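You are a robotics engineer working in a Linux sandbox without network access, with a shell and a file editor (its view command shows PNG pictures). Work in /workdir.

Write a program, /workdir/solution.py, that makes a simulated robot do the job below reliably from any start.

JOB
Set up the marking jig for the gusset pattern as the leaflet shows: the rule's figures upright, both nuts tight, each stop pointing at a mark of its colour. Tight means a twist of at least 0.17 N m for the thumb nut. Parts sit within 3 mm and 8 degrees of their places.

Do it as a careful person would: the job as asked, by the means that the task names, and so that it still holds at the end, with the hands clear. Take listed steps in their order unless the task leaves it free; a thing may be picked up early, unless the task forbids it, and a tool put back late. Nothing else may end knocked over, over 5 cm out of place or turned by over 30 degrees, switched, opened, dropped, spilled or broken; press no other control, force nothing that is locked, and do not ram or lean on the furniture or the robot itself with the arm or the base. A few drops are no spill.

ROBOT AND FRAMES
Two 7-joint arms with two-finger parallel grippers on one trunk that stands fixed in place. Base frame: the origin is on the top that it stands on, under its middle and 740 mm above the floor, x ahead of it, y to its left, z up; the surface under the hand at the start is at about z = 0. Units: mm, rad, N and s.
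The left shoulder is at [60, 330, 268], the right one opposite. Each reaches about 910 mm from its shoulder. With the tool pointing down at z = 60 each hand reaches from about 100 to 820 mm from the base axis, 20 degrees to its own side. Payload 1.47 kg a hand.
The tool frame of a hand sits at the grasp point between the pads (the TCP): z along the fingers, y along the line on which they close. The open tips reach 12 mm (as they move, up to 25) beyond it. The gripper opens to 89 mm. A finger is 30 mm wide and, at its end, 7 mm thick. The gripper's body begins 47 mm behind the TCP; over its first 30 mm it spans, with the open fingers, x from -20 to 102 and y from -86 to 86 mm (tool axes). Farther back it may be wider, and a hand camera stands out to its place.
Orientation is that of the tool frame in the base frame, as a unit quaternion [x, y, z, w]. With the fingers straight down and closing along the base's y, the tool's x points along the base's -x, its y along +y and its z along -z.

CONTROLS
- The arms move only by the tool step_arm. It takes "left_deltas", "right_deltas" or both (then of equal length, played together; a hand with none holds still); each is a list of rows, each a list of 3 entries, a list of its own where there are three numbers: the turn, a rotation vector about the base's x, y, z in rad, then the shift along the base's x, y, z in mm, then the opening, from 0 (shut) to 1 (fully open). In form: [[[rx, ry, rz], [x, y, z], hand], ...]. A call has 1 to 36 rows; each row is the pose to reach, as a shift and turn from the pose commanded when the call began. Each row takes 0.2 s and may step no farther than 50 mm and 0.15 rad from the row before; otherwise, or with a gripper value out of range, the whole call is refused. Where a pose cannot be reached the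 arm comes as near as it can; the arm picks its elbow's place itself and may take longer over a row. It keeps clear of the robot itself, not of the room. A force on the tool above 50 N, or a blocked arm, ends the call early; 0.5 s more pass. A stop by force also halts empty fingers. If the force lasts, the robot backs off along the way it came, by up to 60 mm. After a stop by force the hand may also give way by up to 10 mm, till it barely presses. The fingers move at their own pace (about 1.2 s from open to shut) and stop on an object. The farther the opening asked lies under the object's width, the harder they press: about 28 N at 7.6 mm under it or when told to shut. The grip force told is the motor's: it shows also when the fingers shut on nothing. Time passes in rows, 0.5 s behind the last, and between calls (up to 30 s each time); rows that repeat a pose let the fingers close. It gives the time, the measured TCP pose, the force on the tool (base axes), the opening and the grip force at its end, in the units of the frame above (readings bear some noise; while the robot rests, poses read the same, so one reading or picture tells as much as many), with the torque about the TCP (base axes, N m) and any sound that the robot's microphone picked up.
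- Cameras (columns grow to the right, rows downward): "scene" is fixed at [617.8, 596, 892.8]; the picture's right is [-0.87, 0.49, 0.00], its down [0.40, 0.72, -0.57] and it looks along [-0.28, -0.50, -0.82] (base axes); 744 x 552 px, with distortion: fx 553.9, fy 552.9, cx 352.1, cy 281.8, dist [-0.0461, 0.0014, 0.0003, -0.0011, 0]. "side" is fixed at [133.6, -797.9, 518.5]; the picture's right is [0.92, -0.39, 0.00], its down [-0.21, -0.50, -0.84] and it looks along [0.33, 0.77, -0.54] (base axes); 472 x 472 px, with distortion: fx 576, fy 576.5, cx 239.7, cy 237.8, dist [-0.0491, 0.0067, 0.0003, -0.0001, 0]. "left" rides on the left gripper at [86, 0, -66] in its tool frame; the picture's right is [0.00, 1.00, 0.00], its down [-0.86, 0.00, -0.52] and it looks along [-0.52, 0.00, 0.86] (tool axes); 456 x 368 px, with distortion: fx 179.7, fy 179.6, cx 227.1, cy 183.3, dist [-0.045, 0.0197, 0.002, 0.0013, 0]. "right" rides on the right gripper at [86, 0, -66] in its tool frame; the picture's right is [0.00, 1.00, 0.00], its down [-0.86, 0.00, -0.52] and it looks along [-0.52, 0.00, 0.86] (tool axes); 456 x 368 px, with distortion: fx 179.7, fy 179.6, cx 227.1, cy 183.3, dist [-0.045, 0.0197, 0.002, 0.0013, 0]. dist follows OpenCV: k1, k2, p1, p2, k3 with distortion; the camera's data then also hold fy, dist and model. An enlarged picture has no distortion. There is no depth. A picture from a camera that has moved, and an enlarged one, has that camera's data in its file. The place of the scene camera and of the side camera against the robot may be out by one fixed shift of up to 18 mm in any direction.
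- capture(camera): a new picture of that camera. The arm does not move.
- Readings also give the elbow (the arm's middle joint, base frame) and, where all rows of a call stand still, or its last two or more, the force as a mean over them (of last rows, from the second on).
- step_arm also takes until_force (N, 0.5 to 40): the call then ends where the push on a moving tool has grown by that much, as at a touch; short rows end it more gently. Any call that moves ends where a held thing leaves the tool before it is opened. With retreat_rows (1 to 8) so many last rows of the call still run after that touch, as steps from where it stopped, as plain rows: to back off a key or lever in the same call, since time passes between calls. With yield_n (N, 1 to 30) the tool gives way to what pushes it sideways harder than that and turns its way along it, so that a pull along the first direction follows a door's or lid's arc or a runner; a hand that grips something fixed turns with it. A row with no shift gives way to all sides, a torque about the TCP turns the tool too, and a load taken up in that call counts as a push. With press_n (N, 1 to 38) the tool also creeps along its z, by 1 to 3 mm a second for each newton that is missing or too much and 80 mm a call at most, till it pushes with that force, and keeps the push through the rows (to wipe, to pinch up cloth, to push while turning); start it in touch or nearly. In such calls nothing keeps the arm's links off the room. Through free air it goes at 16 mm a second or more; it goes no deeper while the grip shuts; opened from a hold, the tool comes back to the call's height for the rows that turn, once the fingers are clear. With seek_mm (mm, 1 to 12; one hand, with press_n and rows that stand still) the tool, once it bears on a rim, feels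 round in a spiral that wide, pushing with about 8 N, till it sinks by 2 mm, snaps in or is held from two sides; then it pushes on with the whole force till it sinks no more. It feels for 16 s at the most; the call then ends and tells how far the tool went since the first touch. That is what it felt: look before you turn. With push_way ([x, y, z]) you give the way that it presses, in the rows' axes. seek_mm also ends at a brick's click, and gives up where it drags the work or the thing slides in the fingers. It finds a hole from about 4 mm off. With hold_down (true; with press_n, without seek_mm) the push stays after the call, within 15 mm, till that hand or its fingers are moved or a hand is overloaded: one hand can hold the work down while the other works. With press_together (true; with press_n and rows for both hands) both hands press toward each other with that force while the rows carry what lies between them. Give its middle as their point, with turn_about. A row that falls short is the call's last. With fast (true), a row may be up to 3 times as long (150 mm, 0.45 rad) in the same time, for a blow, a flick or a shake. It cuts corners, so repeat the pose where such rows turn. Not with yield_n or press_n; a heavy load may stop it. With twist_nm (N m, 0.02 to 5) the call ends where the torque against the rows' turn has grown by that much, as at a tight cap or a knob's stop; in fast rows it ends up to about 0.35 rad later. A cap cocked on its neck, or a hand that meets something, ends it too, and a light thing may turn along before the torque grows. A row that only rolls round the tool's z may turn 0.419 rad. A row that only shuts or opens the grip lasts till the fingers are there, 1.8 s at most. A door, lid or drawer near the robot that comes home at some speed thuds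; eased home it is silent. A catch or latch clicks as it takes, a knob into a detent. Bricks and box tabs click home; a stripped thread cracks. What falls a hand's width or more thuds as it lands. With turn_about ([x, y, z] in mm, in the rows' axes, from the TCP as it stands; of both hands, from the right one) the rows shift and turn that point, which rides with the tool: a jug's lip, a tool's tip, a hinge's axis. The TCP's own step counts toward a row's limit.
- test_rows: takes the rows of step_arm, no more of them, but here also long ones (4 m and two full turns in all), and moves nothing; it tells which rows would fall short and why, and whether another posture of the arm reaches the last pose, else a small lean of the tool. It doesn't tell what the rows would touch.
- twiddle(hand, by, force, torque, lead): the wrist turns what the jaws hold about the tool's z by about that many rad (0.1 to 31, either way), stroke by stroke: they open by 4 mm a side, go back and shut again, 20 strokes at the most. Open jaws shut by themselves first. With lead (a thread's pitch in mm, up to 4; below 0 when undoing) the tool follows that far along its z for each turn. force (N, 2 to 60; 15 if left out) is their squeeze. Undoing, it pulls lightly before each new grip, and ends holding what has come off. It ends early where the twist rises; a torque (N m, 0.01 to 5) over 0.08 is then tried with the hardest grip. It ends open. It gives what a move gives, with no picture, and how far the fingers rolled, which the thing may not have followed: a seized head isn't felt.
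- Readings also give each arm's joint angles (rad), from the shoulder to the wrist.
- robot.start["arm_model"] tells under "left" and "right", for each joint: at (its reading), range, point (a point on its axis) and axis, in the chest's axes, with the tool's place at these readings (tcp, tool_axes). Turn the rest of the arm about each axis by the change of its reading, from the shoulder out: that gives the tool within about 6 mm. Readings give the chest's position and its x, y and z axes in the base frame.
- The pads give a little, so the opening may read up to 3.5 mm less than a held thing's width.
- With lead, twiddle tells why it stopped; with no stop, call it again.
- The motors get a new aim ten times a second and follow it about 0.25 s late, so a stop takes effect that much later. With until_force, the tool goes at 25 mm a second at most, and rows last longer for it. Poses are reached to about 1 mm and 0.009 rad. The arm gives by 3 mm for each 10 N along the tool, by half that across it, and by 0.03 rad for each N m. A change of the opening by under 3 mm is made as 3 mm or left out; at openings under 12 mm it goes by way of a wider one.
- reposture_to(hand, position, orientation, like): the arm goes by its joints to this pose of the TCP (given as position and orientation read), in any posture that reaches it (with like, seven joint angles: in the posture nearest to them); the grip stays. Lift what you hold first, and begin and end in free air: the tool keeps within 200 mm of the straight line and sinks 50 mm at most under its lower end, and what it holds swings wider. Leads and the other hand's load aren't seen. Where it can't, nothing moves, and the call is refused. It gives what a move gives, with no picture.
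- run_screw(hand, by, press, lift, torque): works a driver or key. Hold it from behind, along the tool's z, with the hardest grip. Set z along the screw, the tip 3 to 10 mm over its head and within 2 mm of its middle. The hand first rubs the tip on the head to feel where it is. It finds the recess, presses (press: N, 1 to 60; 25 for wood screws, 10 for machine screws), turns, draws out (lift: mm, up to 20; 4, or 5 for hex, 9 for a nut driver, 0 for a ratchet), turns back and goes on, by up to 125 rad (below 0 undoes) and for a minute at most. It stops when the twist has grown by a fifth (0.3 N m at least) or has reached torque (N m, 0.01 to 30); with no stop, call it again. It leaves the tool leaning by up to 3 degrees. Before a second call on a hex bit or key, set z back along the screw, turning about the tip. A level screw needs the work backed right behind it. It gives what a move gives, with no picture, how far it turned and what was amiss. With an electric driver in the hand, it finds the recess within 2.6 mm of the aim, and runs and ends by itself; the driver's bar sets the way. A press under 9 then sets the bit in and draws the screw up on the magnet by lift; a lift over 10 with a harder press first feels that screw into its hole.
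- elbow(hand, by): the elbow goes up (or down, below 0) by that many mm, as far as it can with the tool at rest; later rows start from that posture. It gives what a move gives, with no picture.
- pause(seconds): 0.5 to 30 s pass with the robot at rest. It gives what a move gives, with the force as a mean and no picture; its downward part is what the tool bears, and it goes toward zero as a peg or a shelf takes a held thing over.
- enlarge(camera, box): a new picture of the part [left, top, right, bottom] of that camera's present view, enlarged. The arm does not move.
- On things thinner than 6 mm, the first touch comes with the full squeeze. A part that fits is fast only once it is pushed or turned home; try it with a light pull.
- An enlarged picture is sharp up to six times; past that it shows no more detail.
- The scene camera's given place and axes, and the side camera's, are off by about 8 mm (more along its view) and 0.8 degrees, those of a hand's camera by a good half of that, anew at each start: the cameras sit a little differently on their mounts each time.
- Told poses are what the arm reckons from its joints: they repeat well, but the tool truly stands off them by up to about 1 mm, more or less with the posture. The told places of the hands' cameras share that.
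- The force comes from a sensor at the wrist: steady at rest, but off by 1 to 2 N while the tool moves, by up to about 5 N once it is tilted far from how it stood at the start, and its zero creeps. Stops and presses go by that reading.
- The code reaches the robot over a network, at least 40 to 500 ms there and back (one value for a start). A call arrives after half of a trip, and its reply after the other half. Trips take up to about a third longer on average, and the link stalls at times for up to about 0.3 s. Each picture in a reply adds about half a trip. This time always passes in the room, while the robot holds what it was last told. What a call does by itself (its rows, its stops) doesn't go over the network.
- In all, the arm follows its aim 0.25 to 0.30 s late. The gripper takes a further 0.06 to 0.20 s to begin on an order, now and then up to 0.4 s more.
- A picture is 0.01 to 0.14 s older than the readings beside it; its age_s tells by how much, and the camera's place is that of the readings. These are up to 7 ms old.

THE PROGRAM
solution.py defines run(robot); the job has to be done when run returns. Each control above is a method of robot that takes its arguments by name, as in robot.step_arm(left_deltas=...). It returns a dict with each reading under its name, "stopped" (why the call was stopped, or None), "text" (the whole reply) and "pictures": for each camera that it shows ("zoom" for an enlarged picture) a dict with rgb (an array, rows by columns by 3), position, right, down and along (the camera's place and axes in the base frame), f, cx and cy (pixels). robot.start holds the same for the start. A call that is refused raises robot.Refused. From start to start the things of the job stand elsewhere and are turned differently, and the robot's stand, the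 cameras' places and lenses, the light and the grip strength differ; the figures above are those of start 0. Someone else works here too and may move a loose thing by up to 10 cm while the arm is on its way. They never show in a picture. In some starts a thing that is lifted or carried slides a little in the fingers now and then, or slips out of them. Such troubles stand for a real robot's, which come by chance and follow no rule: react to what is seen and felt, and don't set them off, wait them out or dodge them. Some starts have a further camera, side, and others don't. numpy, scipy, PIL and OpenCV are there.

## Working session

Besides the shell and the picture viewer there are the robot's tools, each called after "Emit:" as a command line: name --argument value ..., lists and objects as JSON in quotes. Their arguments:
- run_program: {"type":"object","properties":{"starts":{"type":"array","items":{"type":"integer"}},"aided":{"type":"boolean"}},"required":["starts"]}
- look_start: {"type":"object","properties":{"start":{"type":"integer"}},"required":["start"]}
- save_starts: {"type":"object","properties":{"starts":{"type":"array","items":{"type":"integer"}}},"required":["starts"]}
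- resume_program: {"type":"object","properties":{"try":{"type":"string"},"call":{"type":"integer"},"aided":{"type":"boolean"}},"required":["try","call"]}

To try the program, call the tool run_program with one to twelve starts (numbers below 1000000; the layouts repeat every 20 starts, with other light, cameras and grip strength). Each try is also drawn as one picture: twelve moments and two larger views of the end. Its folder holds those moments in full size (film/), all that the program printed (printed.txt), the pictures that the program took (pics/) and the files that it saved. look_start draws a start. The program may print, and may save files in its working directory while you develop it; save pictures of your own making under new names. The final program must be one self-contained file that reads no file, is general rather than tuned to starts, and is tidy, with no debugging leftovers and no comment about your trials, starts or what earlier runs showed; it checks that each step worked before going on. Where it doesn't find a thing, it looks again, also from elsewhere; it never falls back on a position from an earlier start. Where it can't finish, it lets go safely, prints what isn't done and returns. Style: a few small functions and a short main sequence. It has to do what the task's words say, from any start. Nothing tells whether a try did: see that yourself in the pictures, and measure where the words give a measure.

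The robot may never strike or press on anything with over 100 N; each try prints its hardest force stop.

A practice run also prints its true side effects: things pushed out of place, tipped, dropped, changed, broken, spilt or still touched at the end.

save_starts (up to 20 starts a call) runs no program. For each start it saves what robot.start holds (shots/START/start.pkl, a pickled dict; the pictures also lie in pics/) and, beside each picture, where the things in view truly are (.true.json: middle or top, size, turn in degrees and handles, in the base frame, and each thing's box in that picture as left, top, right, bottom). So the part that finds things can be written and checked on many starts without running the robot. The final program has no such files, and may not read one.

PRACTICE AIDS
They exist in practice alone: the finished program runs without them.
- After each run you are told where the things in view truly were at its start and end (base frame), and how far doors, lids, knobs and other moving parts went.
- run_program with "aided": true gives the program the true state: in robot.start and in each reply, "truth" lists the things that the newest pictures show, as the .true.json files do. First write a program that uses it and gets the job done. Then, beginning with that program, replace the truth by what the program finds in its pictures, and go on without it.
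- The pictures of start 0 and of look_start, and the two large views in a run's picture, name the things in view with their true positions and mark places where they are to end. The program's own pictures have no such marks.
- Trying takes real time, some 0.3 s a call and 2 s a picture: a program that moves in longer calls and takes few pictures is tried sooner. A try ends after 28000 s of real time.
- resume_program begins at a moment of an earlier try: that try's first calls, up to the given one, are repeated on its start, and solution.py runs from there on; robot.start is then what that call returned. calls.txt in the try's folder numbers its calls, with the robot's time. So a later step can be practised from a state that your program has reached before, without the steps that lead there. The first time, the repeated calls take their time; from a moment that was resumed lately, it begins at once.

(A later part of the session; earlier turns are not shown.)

```bash
cd /workdir; cat /tmp/g.sh; cat /tmp/v.py; grep -v "see \|jig d" runs/027_start62/dev.txt | cut -c1-220 | sed -n 18,75p
```

```text
#!/bin/bash
# g.sh RUN START FROM TO  -> condensed dev.txt between call numbers
awk -v a=$3 -v b=$4 '{n=substr($0,2,4)+0; if(n>=a&&n<=b)print}' /workdir/runs/$1_start$2/dev.txt | sed -E 's/stop step_arm (left|right) stopped in row ([0-9]+) \((left|right) hand\): the force on the tool changed by as much as was asked; the commanded pose now ?l?i? ?/touch r\2 /; s/ +/ /g; s/\[ /[/g; s/ttilt/tt/; s/\| no truth near//' | cut -c1-${5:-190}
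# v.py RUN:START:CALL ...  -> draws the last view of the refit/locate logged at that call (raw + overlay + colour classes)
exec(open('/tmp/r1.py').read().rsplit("if __name__",1)[0])
from PIL import Image
_L={}
def log(run,n):
    if (run,n) not in _L: _L[run,n]=pickle.load(open(f'/workdir/runs/{run}_start{n}/log.pkl','rb'))
    return _L[run,n]
import glob
@functools.cache
def files(run,n):
    d=f'/workdir/runs/{run}_start{n}'
    ids=[int(l.split()[0]) for l in open(d+'/calls.txt') if 'enlarge' in l]
    return dict(zip(ids,sorted(glob.glob(d+'/pics/*_zoom.png'),key=lambda f:int(os.path.basename(f).split('_')[0]))))
def view(run,n,m):
    rgb=np.array(Image.open(files(run,n)[m["id"]]).convert('RGB'))
    v=View(dict(rgb=rgb,f=m['f'],cx=m['centre'][0],cy=m['centre'][1]),m['tool'],m['mount'],m['opening'],m['grey']); v.id=m['id']; return v
def others(os_): return [Thing(KK[k].shape,T,KK[k]) if k in KK else Thing(globals()[k],T) for k,T in os_]
PAL=dict(table=(70,90,130),pale=(200,200,200),cream=(255,245,190),wood=(170,130,90),dark=(30,30,30),brown=(100,50,20),red=(255,0,0),gold=(255,200,0),blue=(0,0,255),green=(0,200,0))
def classes(v): return np.array([PAL[n] for n in NAMES],'u1')[v.shades]
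def entry(run,n,c,k=0): return [e for e in log(run,n) if e[0] in('refit','locate') and e[1]==c][k]
if __name__=='__main__':
    ims=[]
    for a in sys.argv[1:]:
        run,n,c,*k=a.split(':'); e=entry(run,int(n),int(c),int(k[0]) if k else 0)
        for m in e[4][-(int(k[1]) if len(k)>1 else 1):]:
            v=view(run,int(n),m); ims+=[draw(v,[(KK[e[2]].shape,e[-1][1])],f'{n}:{c} {e[-1][0]:.2f}'),classes(v)]
    sheet(ims,4,0.8)
[ 125    168]    locate yellow stop at [ 385. -256.   20.] m0.91 [ 381.5 -258.3   21. ] yaw-81.0 up0.0 1.4s | err [-1.  -0.  -0.1] tyaw -81.0 ttilt 0
[ 125    168]    locate weight at [ 241. -325.   20.] m0.86 [ 235.6 -322.2    7.3] yaw1.9 up0.0 0.9s | err [-0.4 -0.2  0.4] tyaw -81.0 ttilt 0
[ 125    168]    locate nut at [ 223. -320.   20.] m0.70 [ 227.9 -305.    10.5] yaw114.3 up67.4 7.9s | no truth near
[ 125    168]    locate red stop at [ 447. -316.   20.] m0.88 [ 441.  -315.7   19.2] yaw53.1 up0.0 1.5s | err [-0.3 -0.4  0.1] tyaw 53.0 ttilt 0
[ 125    168]    locate red stop at [ 543. -150.   20.] m0.92 [ 541.5 -151.2   11.8] yaw104.3 up0.0 1.3s | err [-0.1 -0.1 -0.3] tyaw 104.0 ttilt 0
[ 125    168]    locate red stop at [ 331. -209.   20.] m0.93 [ 329.9 -211.6   19.2] yaw-74.7 up0.0 1.0s | err [-0.5  0.2  0.1] tyaw -74.0 ttilt 0
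[ 125    168]    locate blue stop at [ 368. -155.   20.] m0.90 [ 366.3 -159.5   21.1] yaw-81.5 up0.0 1.5s | err [-0.2 -0.2  0. ] tyaw -81.0 ttilt 0
[ 125    168]    locate blue stop at [ 462. -244.   20.] m0.86 [ 456.6 -246.8   20.9] yaw-81.1 up0.0 1.0s | err [-0.8 -0.5 -0.2] tyaw -81.0 ttilt 0
[ 137    215]    elbow left q[-0.3 -0.5 -0.5  2.3 -0.2  1.3  0.2] [-36.2 324.8 550. ]
[ 156    240]    locate nut at [380. 355.  20.] m0.75 [384.1 361.6  12.3] yaw113.4 up85.8 7.9s | err [-0.1 -0.2  0.8] tyaw 171.0 ttilt 90
[ 156    240] searched; missing [] leaflet [569.1  97.9   0. ] yaw-1.5 up0.0 trays ['[354.7 483.1   0. ] yaw-8.9 up0.0', '[ 3.401e+02 -2.381e+02 -1.000e-01] yaw8.1 up0.0']
[ 158    240] LEG rule left from [351.7 464.5  21.4] yaw-8.9 up0.0 w30.0/41 gc0.0 lean0>0 str 0.8 0.1 tight 0.3 0.8 SEAT [321.7 127.4  20. ] yaw154.7 up0.0 0.1s
[ 165    260]    grip 27.5 -> 30.0 18.4N F[ 0.2 -0.1  0.4] at [350.6 464.6  39.5] q[-0.6 -0.1  0.2  2.8  0.   0.4  2.5]
[ 177    277]    stop step_arm left stopped in row 13 (left hand): the force on the tool changed by as much as was asked; the commanded pose now l [323.6, 127.2, 45.2] [0.1, 0.3, 0.5] 
[ 178    278]    feel short 7.5 at [323.6 127.2  45.2] F[0.  0.3 0.4]
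[ 179    279]    grip 41.0 -> 41.2 0.1N F[0.3 0.2 0. ] at [323.6 127.2  45.2] q[ 0.5 -0.1  0.2  2.7  0.   0.5  0.2]
[ 188    293]    elbow right q[-0.3 -0.5 -0.5  2.3 -0.2  1.3  0.2] [ -35.1 -322.9  550.2]
[ 190    293] LEG rule right from [321.5 128.5  21.3] yaw154.5 up1.0 w30.0/41 gc10.0 lean39>40 str 0.4 0.4 tight 0.4 0.0 SEAT [322.3 127.4  20.1] yaw154.7 up0.2 0.2s
[ 197    308]    grip 27.5 -> 30.0 18.0N F[-1.1 -0.6 -0.4] at [317.8 129.7  50.6] q[ 0.6  0.7  0.8  1.9 -1.2  1.4  2.5]
[ 198    310]    stop step_arm right stopped in row 9 (right hand): the held thing left the tool; the commanded pose is now the measured one [317.4, 129.4, 94.7] [-1.0, -0.6, -0.3] 
[ 199    311]    feel short 1.0 at [317.4 129.5  94.7] F[-1.3 -0.6 -0.1]
[ 199    311] TROUBLE in take the rule did not come up
[ 200    312]    grip 41.0 -> 41.5 0.0N F[-1.3 -0.6 -0.2] at [317.4 129.5  94.7] q[ 0.6  0.7  0.9  1.9 -1.2  1.4  2.4]
[ 208    327]    elbow left q[-0.3 -0.5 -0.5  2.3 -0.2  1.3  0.2] [-35.  323.1 549.9]
[ 220    343]    locate rule at [321. 128.  26.] m0.91 [333.  122.1   3.9] yaw154.8 up0.0 1.3s | err [ 15.    3.1 -16.6] tyaw 158.0 ttilt 0
[ 220    343] searched; missing [] leaflet [569.1  97.9   0. ] yaw-1.5 up0.0 trays ['[354.7 483.1   0. ] yaw-8.9 up0.0', '[ 3.401e+02 -2.381e+02 -1.000e-01] yaw8.1 up0.0']
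[ 220    343] NO LEG rule 0.3s
[ 220    343] TROUBLE in plan_push no grasp reaches the rule
[ 232    357]    elbow right q[-0.3 -0.5 -0.5  2.3 -0.2  1.3  0.2] [ -35.1 -323.   550. ]
[ 238    360] RESURVEY [331.5 148.7  -0. ] yaw154.7 up0.2 ['[354.4 483.3  -0. ] yaw-8.9 up0.0', '[ 3.406e+02 -2.385e+02 -2.000e-01] yaw8.6 up0.1']
[ 277    380]    locate try square at [ 245. -216.   20.] m0.83 [ 225.3 -221.3    7.6] yaw-81.3 up0.0 8.5s | err [-0.8  0.6 -0. ] tyaw -81.0 ttilt 0
[ 277    380]    locate weight at [ 237. -321.   20.] m0.84 [ 235.5 -322.3    6.9] yaw17.2 up0.0 6.6s | err [-0.5 -0.3  0. ] tyaw -81.0 ttilt 0
[ 277    380]    locate yellow stop at [ 237. -321.   20.] m0.30 [ 239.7 -312.7   26.4] yaw65.9 up39.1 2.4s | no truth near
[ 277    380]    locate nut at [ 237. -321.   20.] m0.30 [ 239.2 -315.5   29.3] yaw-160.7 up45.4 2.2s | no truth near
[ 277    380]    locate weight at [ 318. -269.   20.] m0.87 [ 315.3 -269.4    7.2] yaw60.6 up0.0 1.1s | err [-0.7 -0.4  0.4] tyaw 74.0 ttilt 0
[ 277    380]    locate yellow stop at [ 376. -258.   20.] m0.90 [ 381.4 -258.3   21.1] yaw-81.7 up0.0 1.5s | err [-1.1  0.1 -0. ] tyaw -81.0 ttilt 0
[ 277    380]    locate yellow stop at [436. -89.  20.] m0.89 [433.7 -85.4  20.4] yaw-147.8 up180.0 1.1s | err [-0.9 -0.2  0.5] tyaw -148.0 ttilt 180
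[ 277    380]    locate red stop at [ 324. -210.   20.] m0.93 [ 329.9 -211.6   19.3] yaw-75.3 up0.0 1.1s | err [-0.5  0.2  0.2] tyaw -74.0 ttilt 0
[ 277    380]    locate red stop at [ 440. -318.   20.] m0.86 [ 440.9 -315.7   19.1] yaw52.8 up0.0 8.3s | err [-0.4 -0.4  0. ] tyaw 53.0 ttilt 0
[ 277    380]    locate red stop at [ 543. -150.   20.] m0.90 [ 541.4 -151.2   11.9] yaw104.0 up0.0 1.3s | err [-0.3 -0.1 -0.2] tyaw 104.0 ttilt 0
[ 277    380]    locate blue stop at [ 362. -157.   20.] m0.90 [ 366.2 -159.3   21.3] yaw-81.5 up0.0 1.5s | err [-0.3  0.   0.2] tyaw -81.0 ttilt 0
[ 277    380]    locate blue stop at [ 455. -246.   20.] m0.85 [ 456.6 -246.5   20.8] yaw-80.8 up0.0 1.0s | err [-0.9 -0.2 -0.3] tyaw -81.0 ttilt 0
[ 283    423]    elbow left q[-0.3 -0.5 -0.5  2.3 -0.2  1.3  0.2] [-35.  322.9 550. ]
[ 310    439]    locate rule at [351. 464.  22.] m0.02 [348.9 467.9   7.8] yaw172.2 up0.0 1.7s | no truth near
[ 310    439]    locate pattern at [363. 542.  22.] m0.84 [362.9 541.7  21.6] yaw-8.9 up0.0 1.2s | err [-1.1  0.7  0.6] tyaw -9.0 ttilt 0
[ 310    439]    locate pencil at [234. 422.  61.] m0.84 [234.3 422.2   6.2] yaw-14.3 up0.0 0.8s | err [ 0.2  0.2 -0.8] tyaw -99.0 ttilt 0
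[ 310    439]    locate fence at [270. 391.  20.] m0.80 [277.2 396.7  21.2] yaw-99.4 up83.4 9.7s | err [-0.1 -0.1  0.6] tyaw 81.0 ttilt 84
[ 310    439]    locate nut at [469. 388.  20.] m0.92 [469.1 385.5  12.8] yaw32.3 up0.0 0.8s | no truth near
[ 310    439]    locate nut at [385. 354.  20.] m0.74 [383.9 361.9  11.8] yaw124.0 up90.0 7.1s | err [-0.1  0.1 -0.2] tyaw 171.0 ttilt 90
[ 322    473]    elbow right q[-0.3 -0.5 -0.4  2.3 -0.2  1.3  0.2] [ -34.1 -321.8  550. ]
[ 334    494]    elbow left q[-0.3 -0.5 -0.5  2.3 -0.2  1.3  0.2] [-34.  323.8 550. ]
[ 346    509]    locate rule at [309. 377.  15.] m0.07 [315.3 395.2   8.9] yaw-7.7 up0.0 2.2s | no truth near
[ 358    526]    elbow right q[-0.3 -0.5 -0.5  2.3 -0.2  1.3  0.2] [ -35.9 -324.2  550.1]
[ 370    539]    elbow left q[-0.3 -0.5 -0.5  2.3 -0.2  1.3  0.2] [-35.  322.9 550. ]
[ 373    545] HOME left [340.5 230.1 330.1] yaw-0.0 up179.8
[ 376    549] HOME left [340.5 230.1 330.1] yaw-0.0 up179.8
[ 376    549] TROUBLE in look_from the left hand has no free way
[ 388    563]    elbow right q[-0.3 -0.5 -0.5  2.3 -0.2  1.3  0.2] [ -34.  -324.1  549.9]
```

```bash
cd /workdir; cat src/d_fit.py src/d_search.py
```

```text
# ---------------------------------------------------------------- fitting shapes to pictures

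def hidden(view, points, others):
    """Which points the hand or the other things keep from the camera; those that sink in a little still show."""
    covered, hand = np.zeros(len(points), bool), hand_shape(round(view.opening), wrist=False)
    for shape, T in [(hand, view.tool)] + [(o.shape, lifted(o.pose, -2)) for o in others]:
        back = inv(T)
        covered |= shape.hides(apply(back, view.eye), apply(back, points))
    return covered


def outline(shape, T, view, others):
    """The edge samples that show in the view: their points, weights, pixels and normals in the picture."""
    seen, rim = shape.visible(apply(inv(T), view.eye))
    points = apply(T, shape.points[seen])
    pixels = view.project(points)
    keep = np.flatnonzero(view.holds(pixels, 3))
    keep = keep[~hidden(view, points[keep], others)]
    tangents = unit(view.project(points + 0.1 * shape.tangents[seen] @ T[:3, :3].T) - pixels)
    return shape.points[seen][keep], np.where(rim, 1, 0.6)[keep], pixels[keep], tangents[keep, ::-1] * (1, -1)


def sample(image, pixels):
    return cv2.remap(image, pixels.astype('f4'), None, cv2.INTER_LINEAR, borderMode=cv2.BORDER_REPLICATE)


def nearest_edges(view, pixels, normals, reach):
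    """How far along its normal each pixel finds an edge, and how clear that edge is (0 to 1)."""
    steps = np.arange(-np.ceil(reach) - 1, np.ceil(reach) + 1.1, 0.5)
    grid = pixels[:, None] + steps[:, None] * normals[:, None]
    profile = np.mean([sample(view.smooth, grid + k * normals[:, None, ::-1] * (1, -1)) for k in (-1.5, 0, 1.5)], 0)
    slope = norm(profile[:, 2:] - profile[:, :-2], axis=2) / (profile.mean((1, 2))[:, None] + 20)
    before, here, after, steps = slope[:, :-2], slope[:, 1:-1], slope[:, 2:], steps[2:-2]
    merit = ((here >= after) & (here > before)) * np.clip(here / 0.08 - 0.15, 0, 1) * np.exp(-(steps / reach) ** 2)
    best = np.arange(len(pixels)), merit.argmax(1)
    return steps[best[1]] + ((before - after) / (before - 2 * here + after - 1e-9))[best] / 4, merit[best]


def best_slide(view, pixels, normals, reach):
    """The shift in the picture, up to the reach, that lays the outline on the most edges."""
    image = cv2.GaussianBlur(np.log(view.smooth + 20), (0, 0), max(1, reach / 16))
    steps = np.linspace(-reach, reach, 25)
    shifts = np.array(list(itertools.product(steps, steps)))
    every = len(pixels) // 300 + 1
    grid, step = pixels[::every] + shifts[:, None], normals[::every] * max(1, reach / 16)
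    slope = norm(sample(image, grid + step) - sample(image, grid - step), axis=2)
    return shifts[(np.tanh(slope / 0.25).mean(1) - 0.04 * (norm(shifts, axis=1) / reach) ** 2).argmax()]


def adjust(shape, views, model, spread, reaches, others=(), slides=()):
    """Parameters, expected within their spread of zero, for which the shape's edges meet the pictures' edges.

    model(parameters) gives the shape's pose and the cameras' mount. In the first rounds the outline slides as a
    whole, by up to the slides (mm); the reaches (mm) then narrow the search for each edge.
    """
    spread = np.asarray(spread, float)
    x = np.zeros(len(spread))
    for slide, reach in [(slide, reaches[0]) for slide in slides] + [(0, reach) for reach in reaches]:
        T, mount = model(x * spread)
        varied = [model((x + 0.01 * step) * spread) for step in np.eye(len(x))]
        rows = []
        for view in views:
            view.mount = view.mount if mount is None else mount
            points, weights, pixels, normals = outline(shape, T, view, others)
            if len(points) < 8:
                continue
            scale = view.f / norm(apply(T, points) - view.eye, axis=1)
            shift = best_slide(view, pixels, normals, slide * scale.mean()) if slide else np.zeros(2)
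            offsets, merits = nearest_edges(view, pixels + shift, normals, max(reach * scale.mean(), 1.5))
            moved = [view.pixels(apply(inv(view.camera if m is None else view.tool @ m) @ P, points))
                     for P, m in varied]
            slopes = np.einsum('knj,nj->nk', np.array(moved) - pixels, normals) / 0.01
            rows.append(np.c_[slopes / scale[:, None], (offsets + normals @ shift) / scale,
                              weights * merits * 100 / max(len(points), 40)])
        if not rows:
            break
        J, misses, weights = np.vstack(rows)[:, :-2], *np.vstack(rows)[:, -2:].T
        step = np.zeros(len(x))
        for width in (slide + reach) * np.array((1, 1 / 2, 1 / 3, 1 / 3)):
            weighed = J.T * weights / (1 + ((misses - J @ step) / width) ** 2)
            step = np.linalg.solve(weighed @ J + np.eye(len(x)), weighed @ misses - x)
        x = x + step
    return model(x * spread)


def nudged(shape, T, step, axes=np.eye(4)):
    """The pose shifted (mm) and turned about the shape's middle (degrees) along the axes."""
    turn = pose(turn=axes[:3, :3] @ np.radians(step[3:]))
    return shifted(turn @ shifted(T, -apply(T, shape.centre)), apply(T, shape.centre) + axes[:3, :3] @ step[:3])


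def fit(shape, T, views, spread, others=(), slides=(), reaches=(2.5, 1.5, 1, 0.7, 0.7), axes=np.eye(4)):
    """Refine a pose. The spread is what is expected of shifts (mm) and turns (degrees) along the axes."""
    return adjust(shape, views, lambda step: (nudged(shape, T, step, axes), None), spread, reaches, others, slides)[0]


def calibrate(jig, views):
    """The jig's pose and the camera's mount from views of the jig that one hand took from several sides."""
    def model(x):
        return jig @ flat(*x[:2], 0, np.radians(x[2])), MOUNT @ pose(x[3:6], np.radians(x[6:]))
    return adjust(JIG, views, model, (8, 8, 2, 6, 6, 6, 0.5, 0.5, 0.5), (3, 2, 1.5, 1, 0.7, 0.7), slides=(16, 12, 8))


def edge_match(shape, T, views, others=()):
    """The share of the shape's visible edges that the pictures show."""
    merits, weights = [np.zeros(1)], [np.ones(1)]
    for view in views:
        points, weight, pixels, normals = outline(shape, T, view, others)
        if len(points):
            reach = max(1.5, 0.8 * view.f / norm(apply(T, points).mean(0) - view.eye))
            merits.append(nearest_edges(view, pixels, normals, reach)[1])
            weights.append(weight)
    return np.average(np.concatenate(merits), weights=np.concatenate(weights))


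# ---------------------------------------------------------------- finding things by their colours

CELL = 2.0
PLAN = np.dstack(np.meshgrid(np.arange(84, 760, CELL), np.arange(-860, 860, CELL), 20.0, indexing="ij"))
SURE = 0.62


def grey_of(views):
    """What the jig's grey looks like to this camera, told from the bench top, the bluest large surface."""
    bench = PLAN[40:220:3, 200:660:3].reshape(-1, 3)
    seen = np.vstack([sample(v.smooth, v.project(bench)[None])[0][v.holds(v.project(bench))] for v in views])
    blueness = seen[:, 2] / (seen[:, 0] + 1)
    return np.median(seen[blueness > np.percentile(blueness, 70)], 0) / TABLE_GREY


def covered_by(view, things):
    mask = view.silhouette(hand_shape(round(view.opening), wrist=False).solids[:6], view.tool)
    for thing in things:
        mask |= view.silhouette(thing.shape.solids, thing.pose)
    return mask


def plan_of(views, masked=()):
    """The colour names on the bench from above, each place taken from the view that sees it most steeply."""
    shades, best = np.full(PLAN.shape[:2], len(NAMES)), np.full(PLAN.shape[:2], np.inf)
    for view in views:
        blind = cv2.dilate(covered_by(view, masked), np.ones((5, 5), 'u1'))
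        pixels = view.project(PLAN)
        slant = norm(PLAN[..., :2] - view.eye[:2], axis=2) / view.eye[2]
        better = view.holds(pixels) & (slant < best)
        column, row = pixels[better].round().astype(int).T
        better[better] = clear = blind[row, column] == 0
        shades[better], best[better] = view.shades[row[clear], column[clear]], slant[better]
    return np.append(NAMES, "")[shades]


def find_table(plan):
    """Which cells of the plan lie on the bench top, which is 1.2 m wide."""
    share = np.convolve((plan == "table").mean(0), np.ones(round(1200 / CELL)), "same")
    return abs(PLAN[..., 1] - PLAN[0, share.argmax(), 1]) < 585


def find_rectangle(share, half_x, half_y):
    """The flat pose of the rectangle that covers most of the share and has least of it just outside."""
    share = cv2.resize(share.astype('f4'), None, fx=0.5, fy=0.5, interpolation=cv2.INTER_AREA)
    middle = round((np.hypot(half_x, half_y) + 20) / (2 * CELL))
    found = []
    for yaw in np.radians(np.arange(0, 180, 2.5)):
        inner, outer = np.zeros((2, 2 * middle + 1, 2 * middle + 1), 'f4')
        for mask, margin in ((inner, 0), (outer, 14)):
            corners = apply(flat(0, 0, 0, yaw), rectangle(0, 0, 0, half_x + margin, half_y + margin))
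            fill(mask, corners[:, 1::-1] / (2 * CELL) + middle)
        score = cv2.filter2D(share, -1, inner / inner.sum() - 0.6 * (outer - inner) / (outer - inner).sum(),
                             borderType=cv2.BORDER_CONSTANT)
        found.append((score.max(), *PLAN[::2, ::2].reshape(-1, 3)[score.argmax(), :2], yaw))
    _, x, y, yaw = max(found)
    return flat(x + CELL / 2, y + CELL / 2, 0, yaw)


def find_leaflet(views):
    """The pose at which the foot of the leaflet's face is pale and the bench before and beside it is not."""
    maps = [cv2.blur(view.coloured("pale"), (3, 3)) - 0.5 for view in views]

    def paleness(poses, inset):
        front = [(inset, y, 5 + max(inset, 0) * 1.7) for y in np.linspace(-200, 200, 12)]
        points = np.array(front + [(x, y, 5 + x * 1.7) for x in (4, 8, 12, 16) for y in (inset - 210, 210 - inset)])
        pixels = [view.project(points @ poses[:, :3, :3].swapaxes(1, 2) + poses[:, None, :3, 3]) for view in views]
        seen = np.array([view.holds(p) for view, p in zip(views, pixels)])
        return ((np.array(list(map(sample, maps, pixels))) * seen).sum(0) / np.maximum(seen.sum(0), 1)).mean(1)

    def best(around, xs, ys, yaws, insets):
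        poses = np.array([around @ flat(x, y, 0, np.radians(yaw)) for x, y, yaw in itertools.product(xs, ys, yaws)])
        return poses[sum(paleness(poses, inset) - paleness(poses, -inset) for inset in insets).argmax()]
    rough = best(np.eye(4), range(420, 700, 7), range(-400, 400, 8), range(-6, 7, 2), (7,))
    return best(rough, range(-8, 9, 2), range(-10, 11, 2), np.arange(-2, 2.1, 0.5), (2, 5))


def find_blobs(share, radius, count):
    """The middles of up to so many patches on the plan, the thickest first."""
    share = cv2.morphologyEx(share.astype('u1'), cv2.MORPH_CLOSE, cv2.getStructuringElement(cv2.MORPH_ELLIPSE, (5, 5)))
    depth = cv2.distanceTransform(share, cv2.DIST_L2, 5) * CELL
    places = []
    while len(places) < count and depth.max() > 3.5:
        near = norm(PLAN - PLAN.reshape(-1, 3)[depth.argmax()], axis=2) < max(radius, depth.max() + 14)
        places.append(np.average(PLAN[near], 0, depth[near] ** 2))
        depth[near] = 0
    return places


def match(kind, T, views, others=()):
    """How well the pictures bear out a pose, from 0 to 1: by the edges, and by the colour on each side of them."""
    inside, outside = [[0.0]], [[0.0]]
    same_colour = [other for other in others if (other.kind.colours[0] if other.kind else "pale") == kind.colours[0]]
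    for view in views:
        points, _, pixels, normals = outline(kind.shape, T, view, others)
        if len(points):
            step = normals * max(2, 1.3 * view.f / norm(apply(T, points).mean(0) - view.eye))
            probes = np.vstack([pixels + step, pixels - step])[None]
            within = sample(view.silhouette(kind.shape.solids, T), probes)[0] > 0
            alike = covered_by(view, same_colour)
            own, trim = (sample(view.coloured(*names), probes)[0] for names in (kind.colours[:1], kind.colours[1:]))
            inside.append((own + 0.7 * trim)[within])
            outside.append((own * (sample(alike, probes)[0] == 0))[~within])
    colour = np.concatenate(inside).mean() * (1 - np.concatenate(outside).mean())
    return np.sqrt(colour * edge_match(kind.shape, T, views, others))


def evidence(kind, T, views, others):
    """What speaks for a pose: edges that show add to it and others take off; the rim needs the kind's colours."""
    total = 0
    for view in views:
        points, _, pixels, normals = outline(kind.shape, T, view, others)
        if len(points):
            scale = view.f / norm(apply(T, points).mean(0) - view.eye)
            step = normals * max(2, 0.7 * scale)
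            probes = np.array([pixels + step, pixels - step])
            inner = sample(view.silhouette(kind.shape.solids, T), probes).min(0)
            own = np.maximum(inner, sample(view.coloured(*kind.colours), probes).max(0))
            total += (own * nearest_edges(view, pixels, normals, max(1.5, 0.6 * scale))[1] - 0.2).sum()
    return total


def better_twin(kind, T, views, others, margin):
    """A pose that looks much like this one but is borne out better by more than the margin; else None."""
    rivals = [T @ twin for twin in kind.twins if apply(T @ twin, kind.shape.corners)[:, 2].min() > -4]
    scores = [evidence(kind, T, views, others) + margin] + [evidence(kind, R, views, others) for R in rivals]
    return [None, *rivals][np.argmax(scores)]


def marks_seen(colours, points, views):
    """For each point, the share of the views that show one of the colours there."""
    pixels = [view.project(points) for view in views]
    seen = sum(sample(view.coloured(*colours), p[None])[0] * view.holds(p) for view, p in zip(views, pixels))
    return seen / np.maximum(sum(view.holds(p) for view, p in zip(views, pixels)), 1)


def standing_on(up):
    """The shortest turn that brings this direction to the vertical."""
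    return pose(turn=Rotation.align_vectors([Z], [up])[0].as_rotvec())


def bearing(kind, T):
    """The part's axes as far as its likeness lets them be told."""
    x = T[:3, 0]
    return np.r_[T[:3, 2], x if kind.likeness == 1 else np.outer(x, x).ravel() * 0.7 * (kind.likeness == 2)]


@functools.cache
def attitudes(kind):
    """Rotations that cover all distinct ways in which the kind can lie."""
    ups = [unit(np.array(u)) for u in itertools.product((-1, 0, 1), repeat=3) if any(u)]
    slants = itertools.product((-1, 1), (-0.41, 0.41), (0,))
    ups += [unit(np.array(u)) for slant in slants for u in itertools.permutations(slant)]
    if kind.likeness > 2:
        ups = [(np.sin(a), 0, np.cos(a)) for a in np.radians(np.arange(0, 181, 15))]
    found = {}
    for up, yaw in itertools.product(ups, np.radians(np.arange(0, 360, 15))):
        R = flat(0, 0, 0, yaw) @ standing_on(up)
        found.setdefault(tuple((bearing(kind, R).round(3) + 0.0).ravel()), R)
    return list(found.values())


def guesses(kind, place, views, others, count=100):
    """The poses near the place whose silhouettes best cover what else has the kind's colour."""
    shape = kind.shape
    cell = min(shape.radius / 15, 2.2)
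    half, wander = int(shape.radius / cell) + 2, max(20, 0.8 * shape.radius)
    across, heights = np.arange(-wander, wander, 1.7 * cell), np.arange(4, 30 + wander, 1.7 * cell)
    centres = np.array(list(itertools.product(place[0] + across, place[1] + across, heights)))
    sides = []
    for view in views:
        ray = unit(place - view.eye)
        axes = frame(place, unit(np.cross(ray, X)), ray)[:3, :2].T
        spots = ((centres - place) @ axes.T / cell).round().astype(int)
        span = abs(spots).max()
        steps = cell * np.arange(-span - half, span + half + 1)
        pixels = view.project(place + np.dstack(np.meshgrid(steps, steps)) @ axes)
        signed = view.coloured(*kind.colours[:1]) + view.coloured(*kind.colours) - 1
        signed[covered_by(view, [o for o in others if o.kind]) > 0] = -0.2
        sides.append((axes, sample(signed, pixels) * view.holds(pixels), (spots + span) @ (1, 2 * span + 1)))
    scored = []
    for R in attitudes(kind):
        total = np.where(centres[:, 2] + ((shape.corners - shape.centre) @ R[2, :3]).min() < -2, -np.inf, 0)
        for axes, signed, spots in sides:
            mask = np.zeros((2 * half + 1, 2 * half + 1), 'f4')
            for solid in shape.solids:
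                fill(mask, (solid.corners - shape.centre) @ R[:3, :3].T @ axes.T / cell + half)
            total = total + cv2.matchTemplate(signed, mask, cv2.TM_CCORR).ravel()[spots]
        scored.append((total.max(), pose(centres[total.argmax()]) @ R @ pose(-shape.centre)))
    best = []
    for _, T in sorted(scored, key=first, reverse=True):
        if len(best) < count and all(norm(bearing(kind, T) - bearing(kind, B)) > 0.3 for B in best):
            best.append(T)
    return best


def best_fit(kind, starts, views, others, spread=(3, 3, 3, 12, 12, 12), axes=np.eye(4), least=6):
    """The match and the pose of the best fit from these starts; a good one ends the trying after the least number."""
    best = 0, starts[0]
    for rank, T in enumerate(starts):
        T = fit(kind.shape, T, views, spread, others, (3,) * (rank % 2), (2.5, 1.5, 1, 1, 0.7), axes)
        merit = match(kind, T, views, others) * (apply(T, kind.shape.corners)[:, 2].min() > -4)
        if kind.marks and len(views) > 2:
            merit *= 0.7 + min(0.3, 0.7 * marks_seen(kind.colours[1:], apply(T, kind.marks), views).mean())
        best = max(best, (merit, T), key=first)
        if (best[0] > 0.82 and rank + 1 >= least) or (best[0] < 0.5 and rank >= 30):
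            break
    return best


def refit(kind, T, views, others, spread, axes=np.eye(4)):
    """The match and the pose of a part that is expected within about the spread of this pose."""
    steps = [np.zeros(6)] * 2 + [sign * step for step in np.diag(spread) if norm(step) > 1.9 for sign in (1, -1)]
    return best_fit(kind, [nudged(kind.shape, T, step, axes) for step in steps], views, others, spread, axes, least=2)


def locate(kind, place, views, others, hint=None):
    """The match and the pose of what looks most like a part of this kind near the place."""
    if kind in (RULE, PATTERN):
        starts = [flat(*hint[:2, 3], z, yaw_of(hint) + turn) @ flat(x, 0) for z in (21, 4) for x in (0, -14, 14)
                  for turn in (0, np.pi)]
        starts = [fit(kind.shape, T, views, (8, 8, 6, 3, 3, 3), others, (16, 8), (3,)) for T in starts]
        best = best_fit(kind, starts, views, others, (2, 2, 2, 2, 1, 1), hint, least=2)
    else:
        best = best_fit(kind, [hint] * (hint is not None) + guesses(kind, place, views, others), views, others)
        for _ in range(2):
            if 0.4 < best[0] < 0.85:
                best = max(best, refit(kind, best[1], views, others, (3, 3, 3, 9, 9, 9)), key=first)
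        twin = better_twin(kind, best[1], views, others, 0)
        if twin is not None:
            best = refit(kind, twin, views, others, (1, 1, 1, 3, 3, 3))
    merit, T = best
    up = T[:3, :3] @ unit(T[2, :3] * (abs(T[2, :3]) > 0.14))
    level = nudged(kind.shape, T, np.r_[0, 0, 0, np.degrees(np.cross(up, Z))])
    levelled = refit(kind, level, views, others, (1.5, 1.5, 1.5, 0.1, 0.1, 1.5))
    return levelled if levelled[0] > merit - 0.025 else best
```

```bash
cd /workdir; /tmp/g.sh 027 62 156 222 220; echo; /tmp/g.sh 027 62 370 420 200; echo ======; grep -n "LEG\|TROUBLE\|PLACED" runs/027_start63/dev.txt | cut -c1-200
```

```text
[156 240] locate nut at [380. 355. 20.] m0.75 [384.1 361.6 12.3] yaw113.4 up85.8 7.9s | err [-0.1 -0.2 0.8] tyaw 171.0 tt 90
[156 240] searched; missing [] leaflet [569.1 97.9 0. ] yaw-1.5 up0.0 trays ['[354.7 483.1 0. ] yaw-8.9 up0.0', '[3.401e+02 -2.381e+02 -1.000e-01] yaw8.1 up0.0']
[158 240] LEG rule left from [351.7 464.5 21.4] yaw-8.9 up0.0 w30.0/41 gc0.0 lean0>0 str 0.8 0.1 tight 0.3 0.8 SEAT [321.7 127.4 20. ] yaw154.7 up0.0 0.1s
[161 251] see rule m0.89 d[-1.1 0. 0.1] a0.1 [350.6 464.5 21.5] yaw-8.9 up0.1 | err [-1.4 0.5 -0. ] tyaw -9.0 tt 0
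[163 255] see rule m0.88 d[0. 0. -0.4] a0.0 [350.6 464.6 21. ] yaw-8.9 up0.1 | err [-1.4 0.6 -0.5] tyaw -9.0 tt 0
[165 260] grip 27.5 -> 30.0 18.4N F[0.2 -0.1 0.4] at [350.6 464.6 39.5] q[-0.6 -0.1 0.2 2.8 0. 0.4 2.5]
[169 269] see rule m0.76 d[-1. 0.5 -0.6] a0.1 [320.9 128.9 59.3] yaw155.1 up0.3 | err [-0.1 -0.1 -0.2] tyaw 155.0 tt 0
[169 269] jig d[0.2 0.2 -0.1] a0.05
[171 271] see rule m0.83 d[0. 0. -0.] a0.0 [321.8 126.9 41.2] yaw154.5 up0.2 | err [0.8 -0.1 -0.3] tyaw 155.0 tt 0
[171 271] jig d[0.1 -0.3 0.2] a0.07
[173 272] see rule m0.80 d[-0. 0. -0.] a0.0 [322.6 127.6 41. ] yaw154.5 up0.2 | err [0.6 -0.4 -0.5] tyaw 155.0 tt 0
[173 272] jig d[-0.2 0.1 0. ] a0.05
[175 273] see rule m0.82 d[-0. -0. 0.] a0.0 [321.8 127.1 41.6] yaw154.5 up0.2 | err [0.8 0.1 0.1] tyaw 155.0 tt 0
[175 273] jig d[0.3 -0. -0.1] a0.03
[177 277] touch r13 [323.6, 127.2, 45.2] [0.1, 0.3, 0.5] 
[178 278] feel short 7.5 at [323.6 127.2 45.2] F[0. 0.3 0.4]
[179 279] grip 41.0 -> 41.2 0.1N F[0.3 0.2 0. ] at [323.6 127.2 45.2] q[0.5 -0.1 0.2 2.7 0. 0.5 0.2]
[182 283] see rule m0.85 d[-0.8 1. 1.2] a0.8 [321.5 128.5 21.3] yaw154.5 up1.0 | err [-0.5 0.4 0.8] tyaw 155.0 tt 0
[188 293] elbow right q[-0.3 -0.5 -0.5 2.3 -0.2 1.3 0.2] [-35.1 -322.9 550.2]
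[190 293] LEG rule right from [321.5 128.5 21.3] yaw154.5 up1.0 w30.0/41 gc10.0 lean39>40 str 0.4 0.4 tight 0.4 0.0 SEAT [322.3 127.4 20.1] yaw154.7 up0.2 0.2s
[193 299] see rule m0.88 d[0.6 -0.6 1.6] a0.2 [322.1 127.8 22.9] yaw154.7 up0.8 | err [0.1 -0.2 2.4] tyaw 155.0 tt 0
[195 302] see rule m0.86 d[-0.3 -0. -0.2] a0.2 [321.8 127.8 22.8] yaw154.7 up0.6 | err [-0.2 -0.2 2.3] tyaw 155.0 tt 0
[197 308] grip 27.5 -> 30.0 18.0N F[-1.1 -0.6 -0.4] at [317.8 129.7 50.6] q[0.6 0.7 0.8 1.9 -1.2 1.4 2.5]
[198 310] stop step_arm right stopped in row 9 (right hand): the held thing left the tool; the commanded pose is now the measured one [317.4, 129.4, 94.7] [-1.0, -0.6, -0.3] 
[199 311] feel short 1.0 at [317.4 129.5 94.7] F[-1.3 -0.6 -0.1]
[199 311] TROUBLE in take the rule did not come up
[200 312] grip 41.0 -> 41.5 0.0N F[-1.3 -0.6 -0.2] at [317.4 129.5 94.7] q[0.6 0.7 0.9 1.9 -1.2 1.4 2.4]
[208 327] elbow left q[-0.3 -0.5 -0.5 2.3 -0.2 1.3 0.2] [-35. 323.1 549.9]
[220 343] locate rule at [321. 128. 26.] m0.91 [333. 122.1 3.9] yaw154.8 up0.0 1.3s | err [15. 3.1 -16.6] tyaw 158.0 tt 0
[220 343] searched; missing [] leaflet [569.1 97.9 0. ] yaw-1.5 up0.0 trays ['[354.7 483.1 0. ] yaw-8.9 up0.0', '[3.401e+02 -2.381e+02 -1.000e-01] yaw8.1 up0.0']
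[220 343] NO LEG rule 0.3s
[220 343] TROUBLE in plan_push no grasp reaches the rule

[370 539] elbow left q[-0.3 -0.5 -0.5 2.3 -0.2 1.3 0.2] [-35. 322.9 550. ]
[373 545] HOME left [340.5 230.1 330.1] yaw-0.0 up179.8
[376 549] HOME left [340.5 230.1 330.1] yaw-0.0 up179.8
[376 549] TROUBLE in look_from the left hand has no free way
[388 563] elbow right q[-0.3 -0.5 -0.5 2.3 -0.2 1.3 0.2] [-34. -324.1 549.9]
[394 568] jig d[0. 0. 0.] a0.00
[394 568] RESURVEY [3.310e+02 1.476e+02 -1.000e-01] yaw154.3 up0.2 ['[354.8 483.5 0. ] yaw-8.9 up0.0', '[340. -239.1 -0. ] yaw8.7 up0.1']
======
29:[ 143    265] LEG rule left from [336.3 521.1  20.8] yaw-0.1 up0.0 w30.0/41 gc0.0 lean0>0 str 0.2 0.5 tight 0.3 0.8 SEAT [361.4 280.8  20. ] yaw2.5 up0.0 0.2s
35:[ 152    284] TROUBLE in take the rule did not come up
39:[ 169    307] LEG rule left from [335.9 520.2  21. ] yaw-0.4 up0.0 w30.0/41 gc0.0 lean0>0 str 0.6 2.7 tight 0.3 0.8 SEAT [361.4 280.8  20. ] yaw2.5 up0.0 0.1s
51:[ 189    351] PLACED rule off 2.3
52:[ 191    351] LEG nut left from [405.8 461.   13.2] yaw166.7 up0.0 w24.0/35 gc-0.0 lean0>0 str 0.0 0.1 tight 0.3 0.0 REST [284.  80.   0.] yaw60.0 up0.0 2.0s
63:[ 218    407] LEG nut right from [284.5  79.4   0. ] yaw-150.0 up1.9 w24.0/35 gc0.1 lean2>0 str 0.1 0.1 tight 0.3 0.0 SEAT [193.5 273.9  28.3] yaw167.4 up0.0 1.0s
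75:[ 239    444] PLACED nut off 0.6
107:[ 316    735] LEG nut left from [499.8 430.5  12.3] yaw-117.8 up90.0 w24.0/35 gc-0.0 lean5>0 str 0.1 0.1 tight 0.3 0.0 REST [327.5 106.   12. ] yaw60.0 up90.0 3.4s
117:[ 337    771] LEG nut left from [327.8 106.   12. ] yaw172.6 up89.3 w24.0/35 gc1.0 lean59>30 str 1.5 0.0 tight 0.3 0.2 REST [264.  60.   0.] yaw180.0 up0.0 5.4s
130:[ 360    820] LEG nut left from [ 2.648e+02  5.970e+01 -2.000e-01] yaw180.0 up0.2 w24.0/35 gc-0.0 lean0>0 str 0.1 0.0 tight 0.4 0.0 SEAT [529.8 288.9  29.6] yaw-147.5 up0.0 0.6s
144:[ 384    858] PLACED nut off 0.5
169:[ 449   1121] LEG fence left from [316.1 461.2  21.4] yaw-90.1 up0.0 w55.5/66 gc1.0 lean20>20 str 0.0 0.9 tight 0.3 0.0 SEAT [199.5 210.5  20.4] yaw-177.4 up0.1 1.2s
181:[ 470   1161] PLACED fence off 1.0
182:[ 472   1161] LEG pattern left from [336.9 599.   21.3] yaw-0.1 up0.0 w58.0/69 gc0.0 lean0>0 str 0.0 0.3 tight 0.3 0.4 SEAT [363.5 234.5  19.5] yaw2.5 up0.1 0.1s
202:[ 496   1201] PLACED pattern off 0.7
203:[ 512   1224] TROUBLE in read_marks the pattern's marks could not be read
220:[ 603   1361] TROUBLE in read_marks the pattern's marks could not be read
239:[ 740   1576] TROUBLE in read_marks the pattern's marks could not be read
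256:[ 831   1709] TROUBLE in read_marks the pattern's marks could not be read
```

```bash
cd /workdir; /tmp/g.sh 027 63 143 191 200; echo; /tmp/g.sh 027 63 470 515 200; ls runs/027_start63 runs/027_start63/film; python /tmp/v.py 027:63:496:0:1 027:62:182:0:1 027:62:220:0:3
```

```text
[143 265] LEG rule left from [336.3 521.1 20.8] yaw-0.1 up0.0 w30.0/41 gc0.0 lean0>0 str 0.2 0.5 tight 0.3 0.8 SEAT [361.4 280.8 20. ] yaw2.5 up0.0 0.2s
[146 270] see rule m0.84 d[1.1 -0. 0.7] a0.2 [337.3 521.1 21.5] yaw-0.2 up0.2 | err [1.3 -0.9 -0. ] tyaw 0.0 tt 0
[148 275] see rule m0.83 d[0. -0. -0.7] a0.1 [337.3 521.1 20.8] yaw-0.2 up0.2 | err [1.4 -0.9 -0.7] tyaw 0.0 tt 0
[150 281] grip 27.5 -> 30.0 17.6N F[0.3 -0.5 0.3] at [337.4 521.1 39.3] q[0. -0. -0.6 2.7 -0.1 0.4 -0.6]
[151 283] stop step_arm left stopped in row 6 (left hand): the held thing left the tool; the commanded pose is now the measured one [337.8, 521.2, 65.1] [0.2, -0.4, -0.2] 
[152 284] feel short 19.3 at [337.9 521.2 65. ] F[0.2 -0.3 -0.1]
[152 284] TROUBLE in take the rule did not come up
[153 286] grip 41.0 -> 41.2 0.1N F[0.3 -0.3 -0.1] at [337.9 521.2 65. ] q[-0. -0.1 -0.6 2.7 -0.2 0.6 -0.5]
[167 307] locate rule at [338. 521. 26.] m0.84 [335.9 520.2 21. ] yaw-0.4 up0.0 1.3s | err [-0.1 -0.8 -0.5] tyaw 0.0 tt 0
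[167 307] searched; missing [] leaflet [574. 200. 0.] yaw-1.0 up0.0 trays ['[3.361e+02 5.395e+02 1.000e-01] yaw-0.3 up0.0', '[3.653e+02 -8.950e+01 1.000e-01] yaw10.5 up0.0']
[169 307] LEG rule left from [335.9 520.2 21. ] yaw-0.4 up0.0 w30.0/41 gc0.0 lean0>0 str 0.6 2.7 tight 0.3 0.8 SEAT [361.4 280.8 20. ] yaw2.5 up0.0 0.1s
[172 313] see rule m0.88 d[-1.1 -0.2 0.4] a0.2 [334.8 520. 21.4] yaw-0.4 up0.1 | err [-1.2 -1. -0.1] tyaw 0.0 tt 0
[174 318] see rule m0.87 d[-0. 0.2 -0.7] a0.1 [334.8 520.2 20.7] yaw-0.4 up0.2 | err [-1.2 -0.8 -0.8] tyaw 0.0 tt 0
[176 324] grip 27.5 -> 30.0 17.7N F[0. -0.6 0.6] at [334.7 520.2 39.2] q[-0.6 -0. 0. 2.7 0. 0.4 2.5]
[181 338] see rule m0.82 d[1.4 0.3 0.6] a0.1 [363.1 280.9 60.5] yaw2.5 up0.2 | err [0.1 -0.1 0. ] tyaw 2.0 tt 0
[181 338] jig d[0. 0. -0.5] a0.05
[183 341] see rule m0.81 d[-0. -0. -0.] a0.1 [360.8 281. 40.8] yaw2.4 up0.2 | err [-0.2 0. 0.3] tyaw 2.0 tt 0
[183 341] jig d[-0.1 0.1 -0.1] a0.02
[184 344] touch r12 [360.5, 280.9, 45.1] [-0.2, 0.0, 0.7] 
[185 346] feel short 9.3 at [360.5 280.9 45.1] F[-0.3 0. 0.8]
[186 347] grip 41.0 -> 41.2 0.1N F[0.1 0. 0.5] at [360.5 280.9 45.1] q[0.8 -0.2 -0.7 2.8 -0.3 0.5 -2.7]
[189 351] see rule m0.80 d[0.6 -0.3 1.2] a0.8 [361.9 280.6 20.6] yaw2.5 up0.8 | err [-0.1 -0.4 0.1] tyaw 3.0 tt 0
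[189 351] PLACED rule off 2.3
[191 351] LEG nut left from [405.8 461. 13.2] yaw166.7 up0.0 w24.0/35 gc-0.0 lean0>0 str 0.0 0.1 tight 0.3 0.0 REST [284. 80. 0.] yaw60.0 up0.0 2.0s

[470 1161] see fence m0.79 d[-0.5 -0.4 -0.1] a0.8 [198.8 209.9 19.6] yaw-176.9 up0.5 | err [-1.2 -0.1 -0.4] tyaw -177.0 tt 0
[470 1161] PLACED fence off 1.0
[472 1161] LEG pattern left from [336.9 599. 21.3] yaw-0.1 up0.0 w58.0/69 gc0.0 lean0>0 str 0.0 0.3 tight 0.3 0.4 SEAT [363.5 234.5 19.5] yaw2.5 up0.1 0.1s
[475 1166] see pattern m0.89 d[0.7 0. 0.1] a0.2 [337.6 599. 21.4] yaw-0.2 up0.2 | err [0.6 -1. 0.4] tyaw 0.0 tt 0
[477 1171] see pattern m0.89 d[0.1 0. -0.7] a0.1 [337.7 599. 20.7] yaw-0.2 up0.3 | err [0.7 -1. -0.3] tyaw 0.0 tt 0
[479 1177] grip 55.5 -> 58.0 17.1N F[0.2 -0.1 0.9] at [337.8 599. 38.6] q[0.2 0.2 -0.9 2.5 0.3 0.5 -1. ]
[483 1184] see pattern m0.63 d[-2.7 -0.2 -0.2] a0.7 [361. 234.7 52.2] yaw2.5 up0.6 | err [-1. -0.3 0.2] tyaw 2.0 tt 0
[483 1184] see pattern m0.64 d[-3.5 -0.3 -0.7] a0.6 [360.2 234.6 51.7] yaw2.4 up0.5 | err [-1.8 -0.4 -0.3] tyaw 2.0 tt 0
[483 1184] jig d[0.5 0.3 0.1] a0.03
[485 1187] see pattern m0.64 d[1.1 -0. 0.9] a0.3 [365.2 235. 34.9] yaw2.3 up0.5 | err [-0.8 -0. -0.1] tyaw 2.0 tt 0
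[485 1187] see pattern m0.68 d[-4. -0.3 -0.5] a0.3 [360.1 234.7 33.5] yaw2.4 up0.5 | err [-5.9 -0.3 -1.5] tyaw 2.0 tt 0
[485 1187] jig d[-0.3 0.1 -0.2] a0.02
[487 1189] see pattern m0.63 d[3.6 0.1 0. ] a0.4 [366.9 234.7 33.7] yaw2.8 up0.8 | err [-2.1 -0.3 -1.3] tyaw 3.0 tt 1
[487 1189] see pattern m0.64 d[3.9 0.2 0.2] a0.4 [367.2 234.7 33.8] yaw2.8 up0.8 | err [-1.8 -0.3 -1.2] tyaw 3.0 tt 1
[487 1189] jig d[0.1 -0.2 0.1] a0.02
[489 1191] see pattern m0.65 d[1.1 0. 1.1] a0.3 [365.5 234.2 34.2] yaw2.4 up0.5 | err [-0.5 -0.8 0.2] tyaw 2.0 tt 0
[489 1191] see pattern m0.70 d[-4. -0.2 -0.2] a0.4 [360.5 234. 32.9] yaw2.4 up0.5 | err [-5.5 -1. -1.1] tyaw 2.0 tt 0
[489 1191] jig d[0. -0. -0.1] a0.03
[491 1195] touch r7 [372.1, 235.6, 45.9] [0.0, -0.6, 0.5] 
[492 1196] feel short 9.4 at [372.3 235.5 46.2] F[0.2 -0.7 1.1]
[493 1197] grip 69.0 -> 68.8 0.0N F[-0.2 -0.4 0.2] at [372.3 235.5 46.2] q[0.4 -0.1 -0.2 2.7 -0. 0.5 0.4]
[496 1201] see pattern m0.65 d[-0.5 -0.2 0.5] a0.2 [363.4 234.5 19.8] yaw2.5 up0.3 | err [-6.6 -1.5 -7.2] tyaw 2.0 tt 11
[496 1201] PLACED pattern off 0.7
[512 1224] TROUBLE in read_marks the pattern's marks could not be read
runs/027_start63:
calls.txt
dev.txt
film
film.png
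log.pkl
pics
printed.txt
solution.py

runs/027_start63/film:
00_0s.png
01_44s.png
02_102s.png
03_178s.png
04_265s.png
05_423s.png
06_587s.png
07_908s.png
08_1069s.png
09_1254s.png
10_1544s.png
11_1717s.png
```

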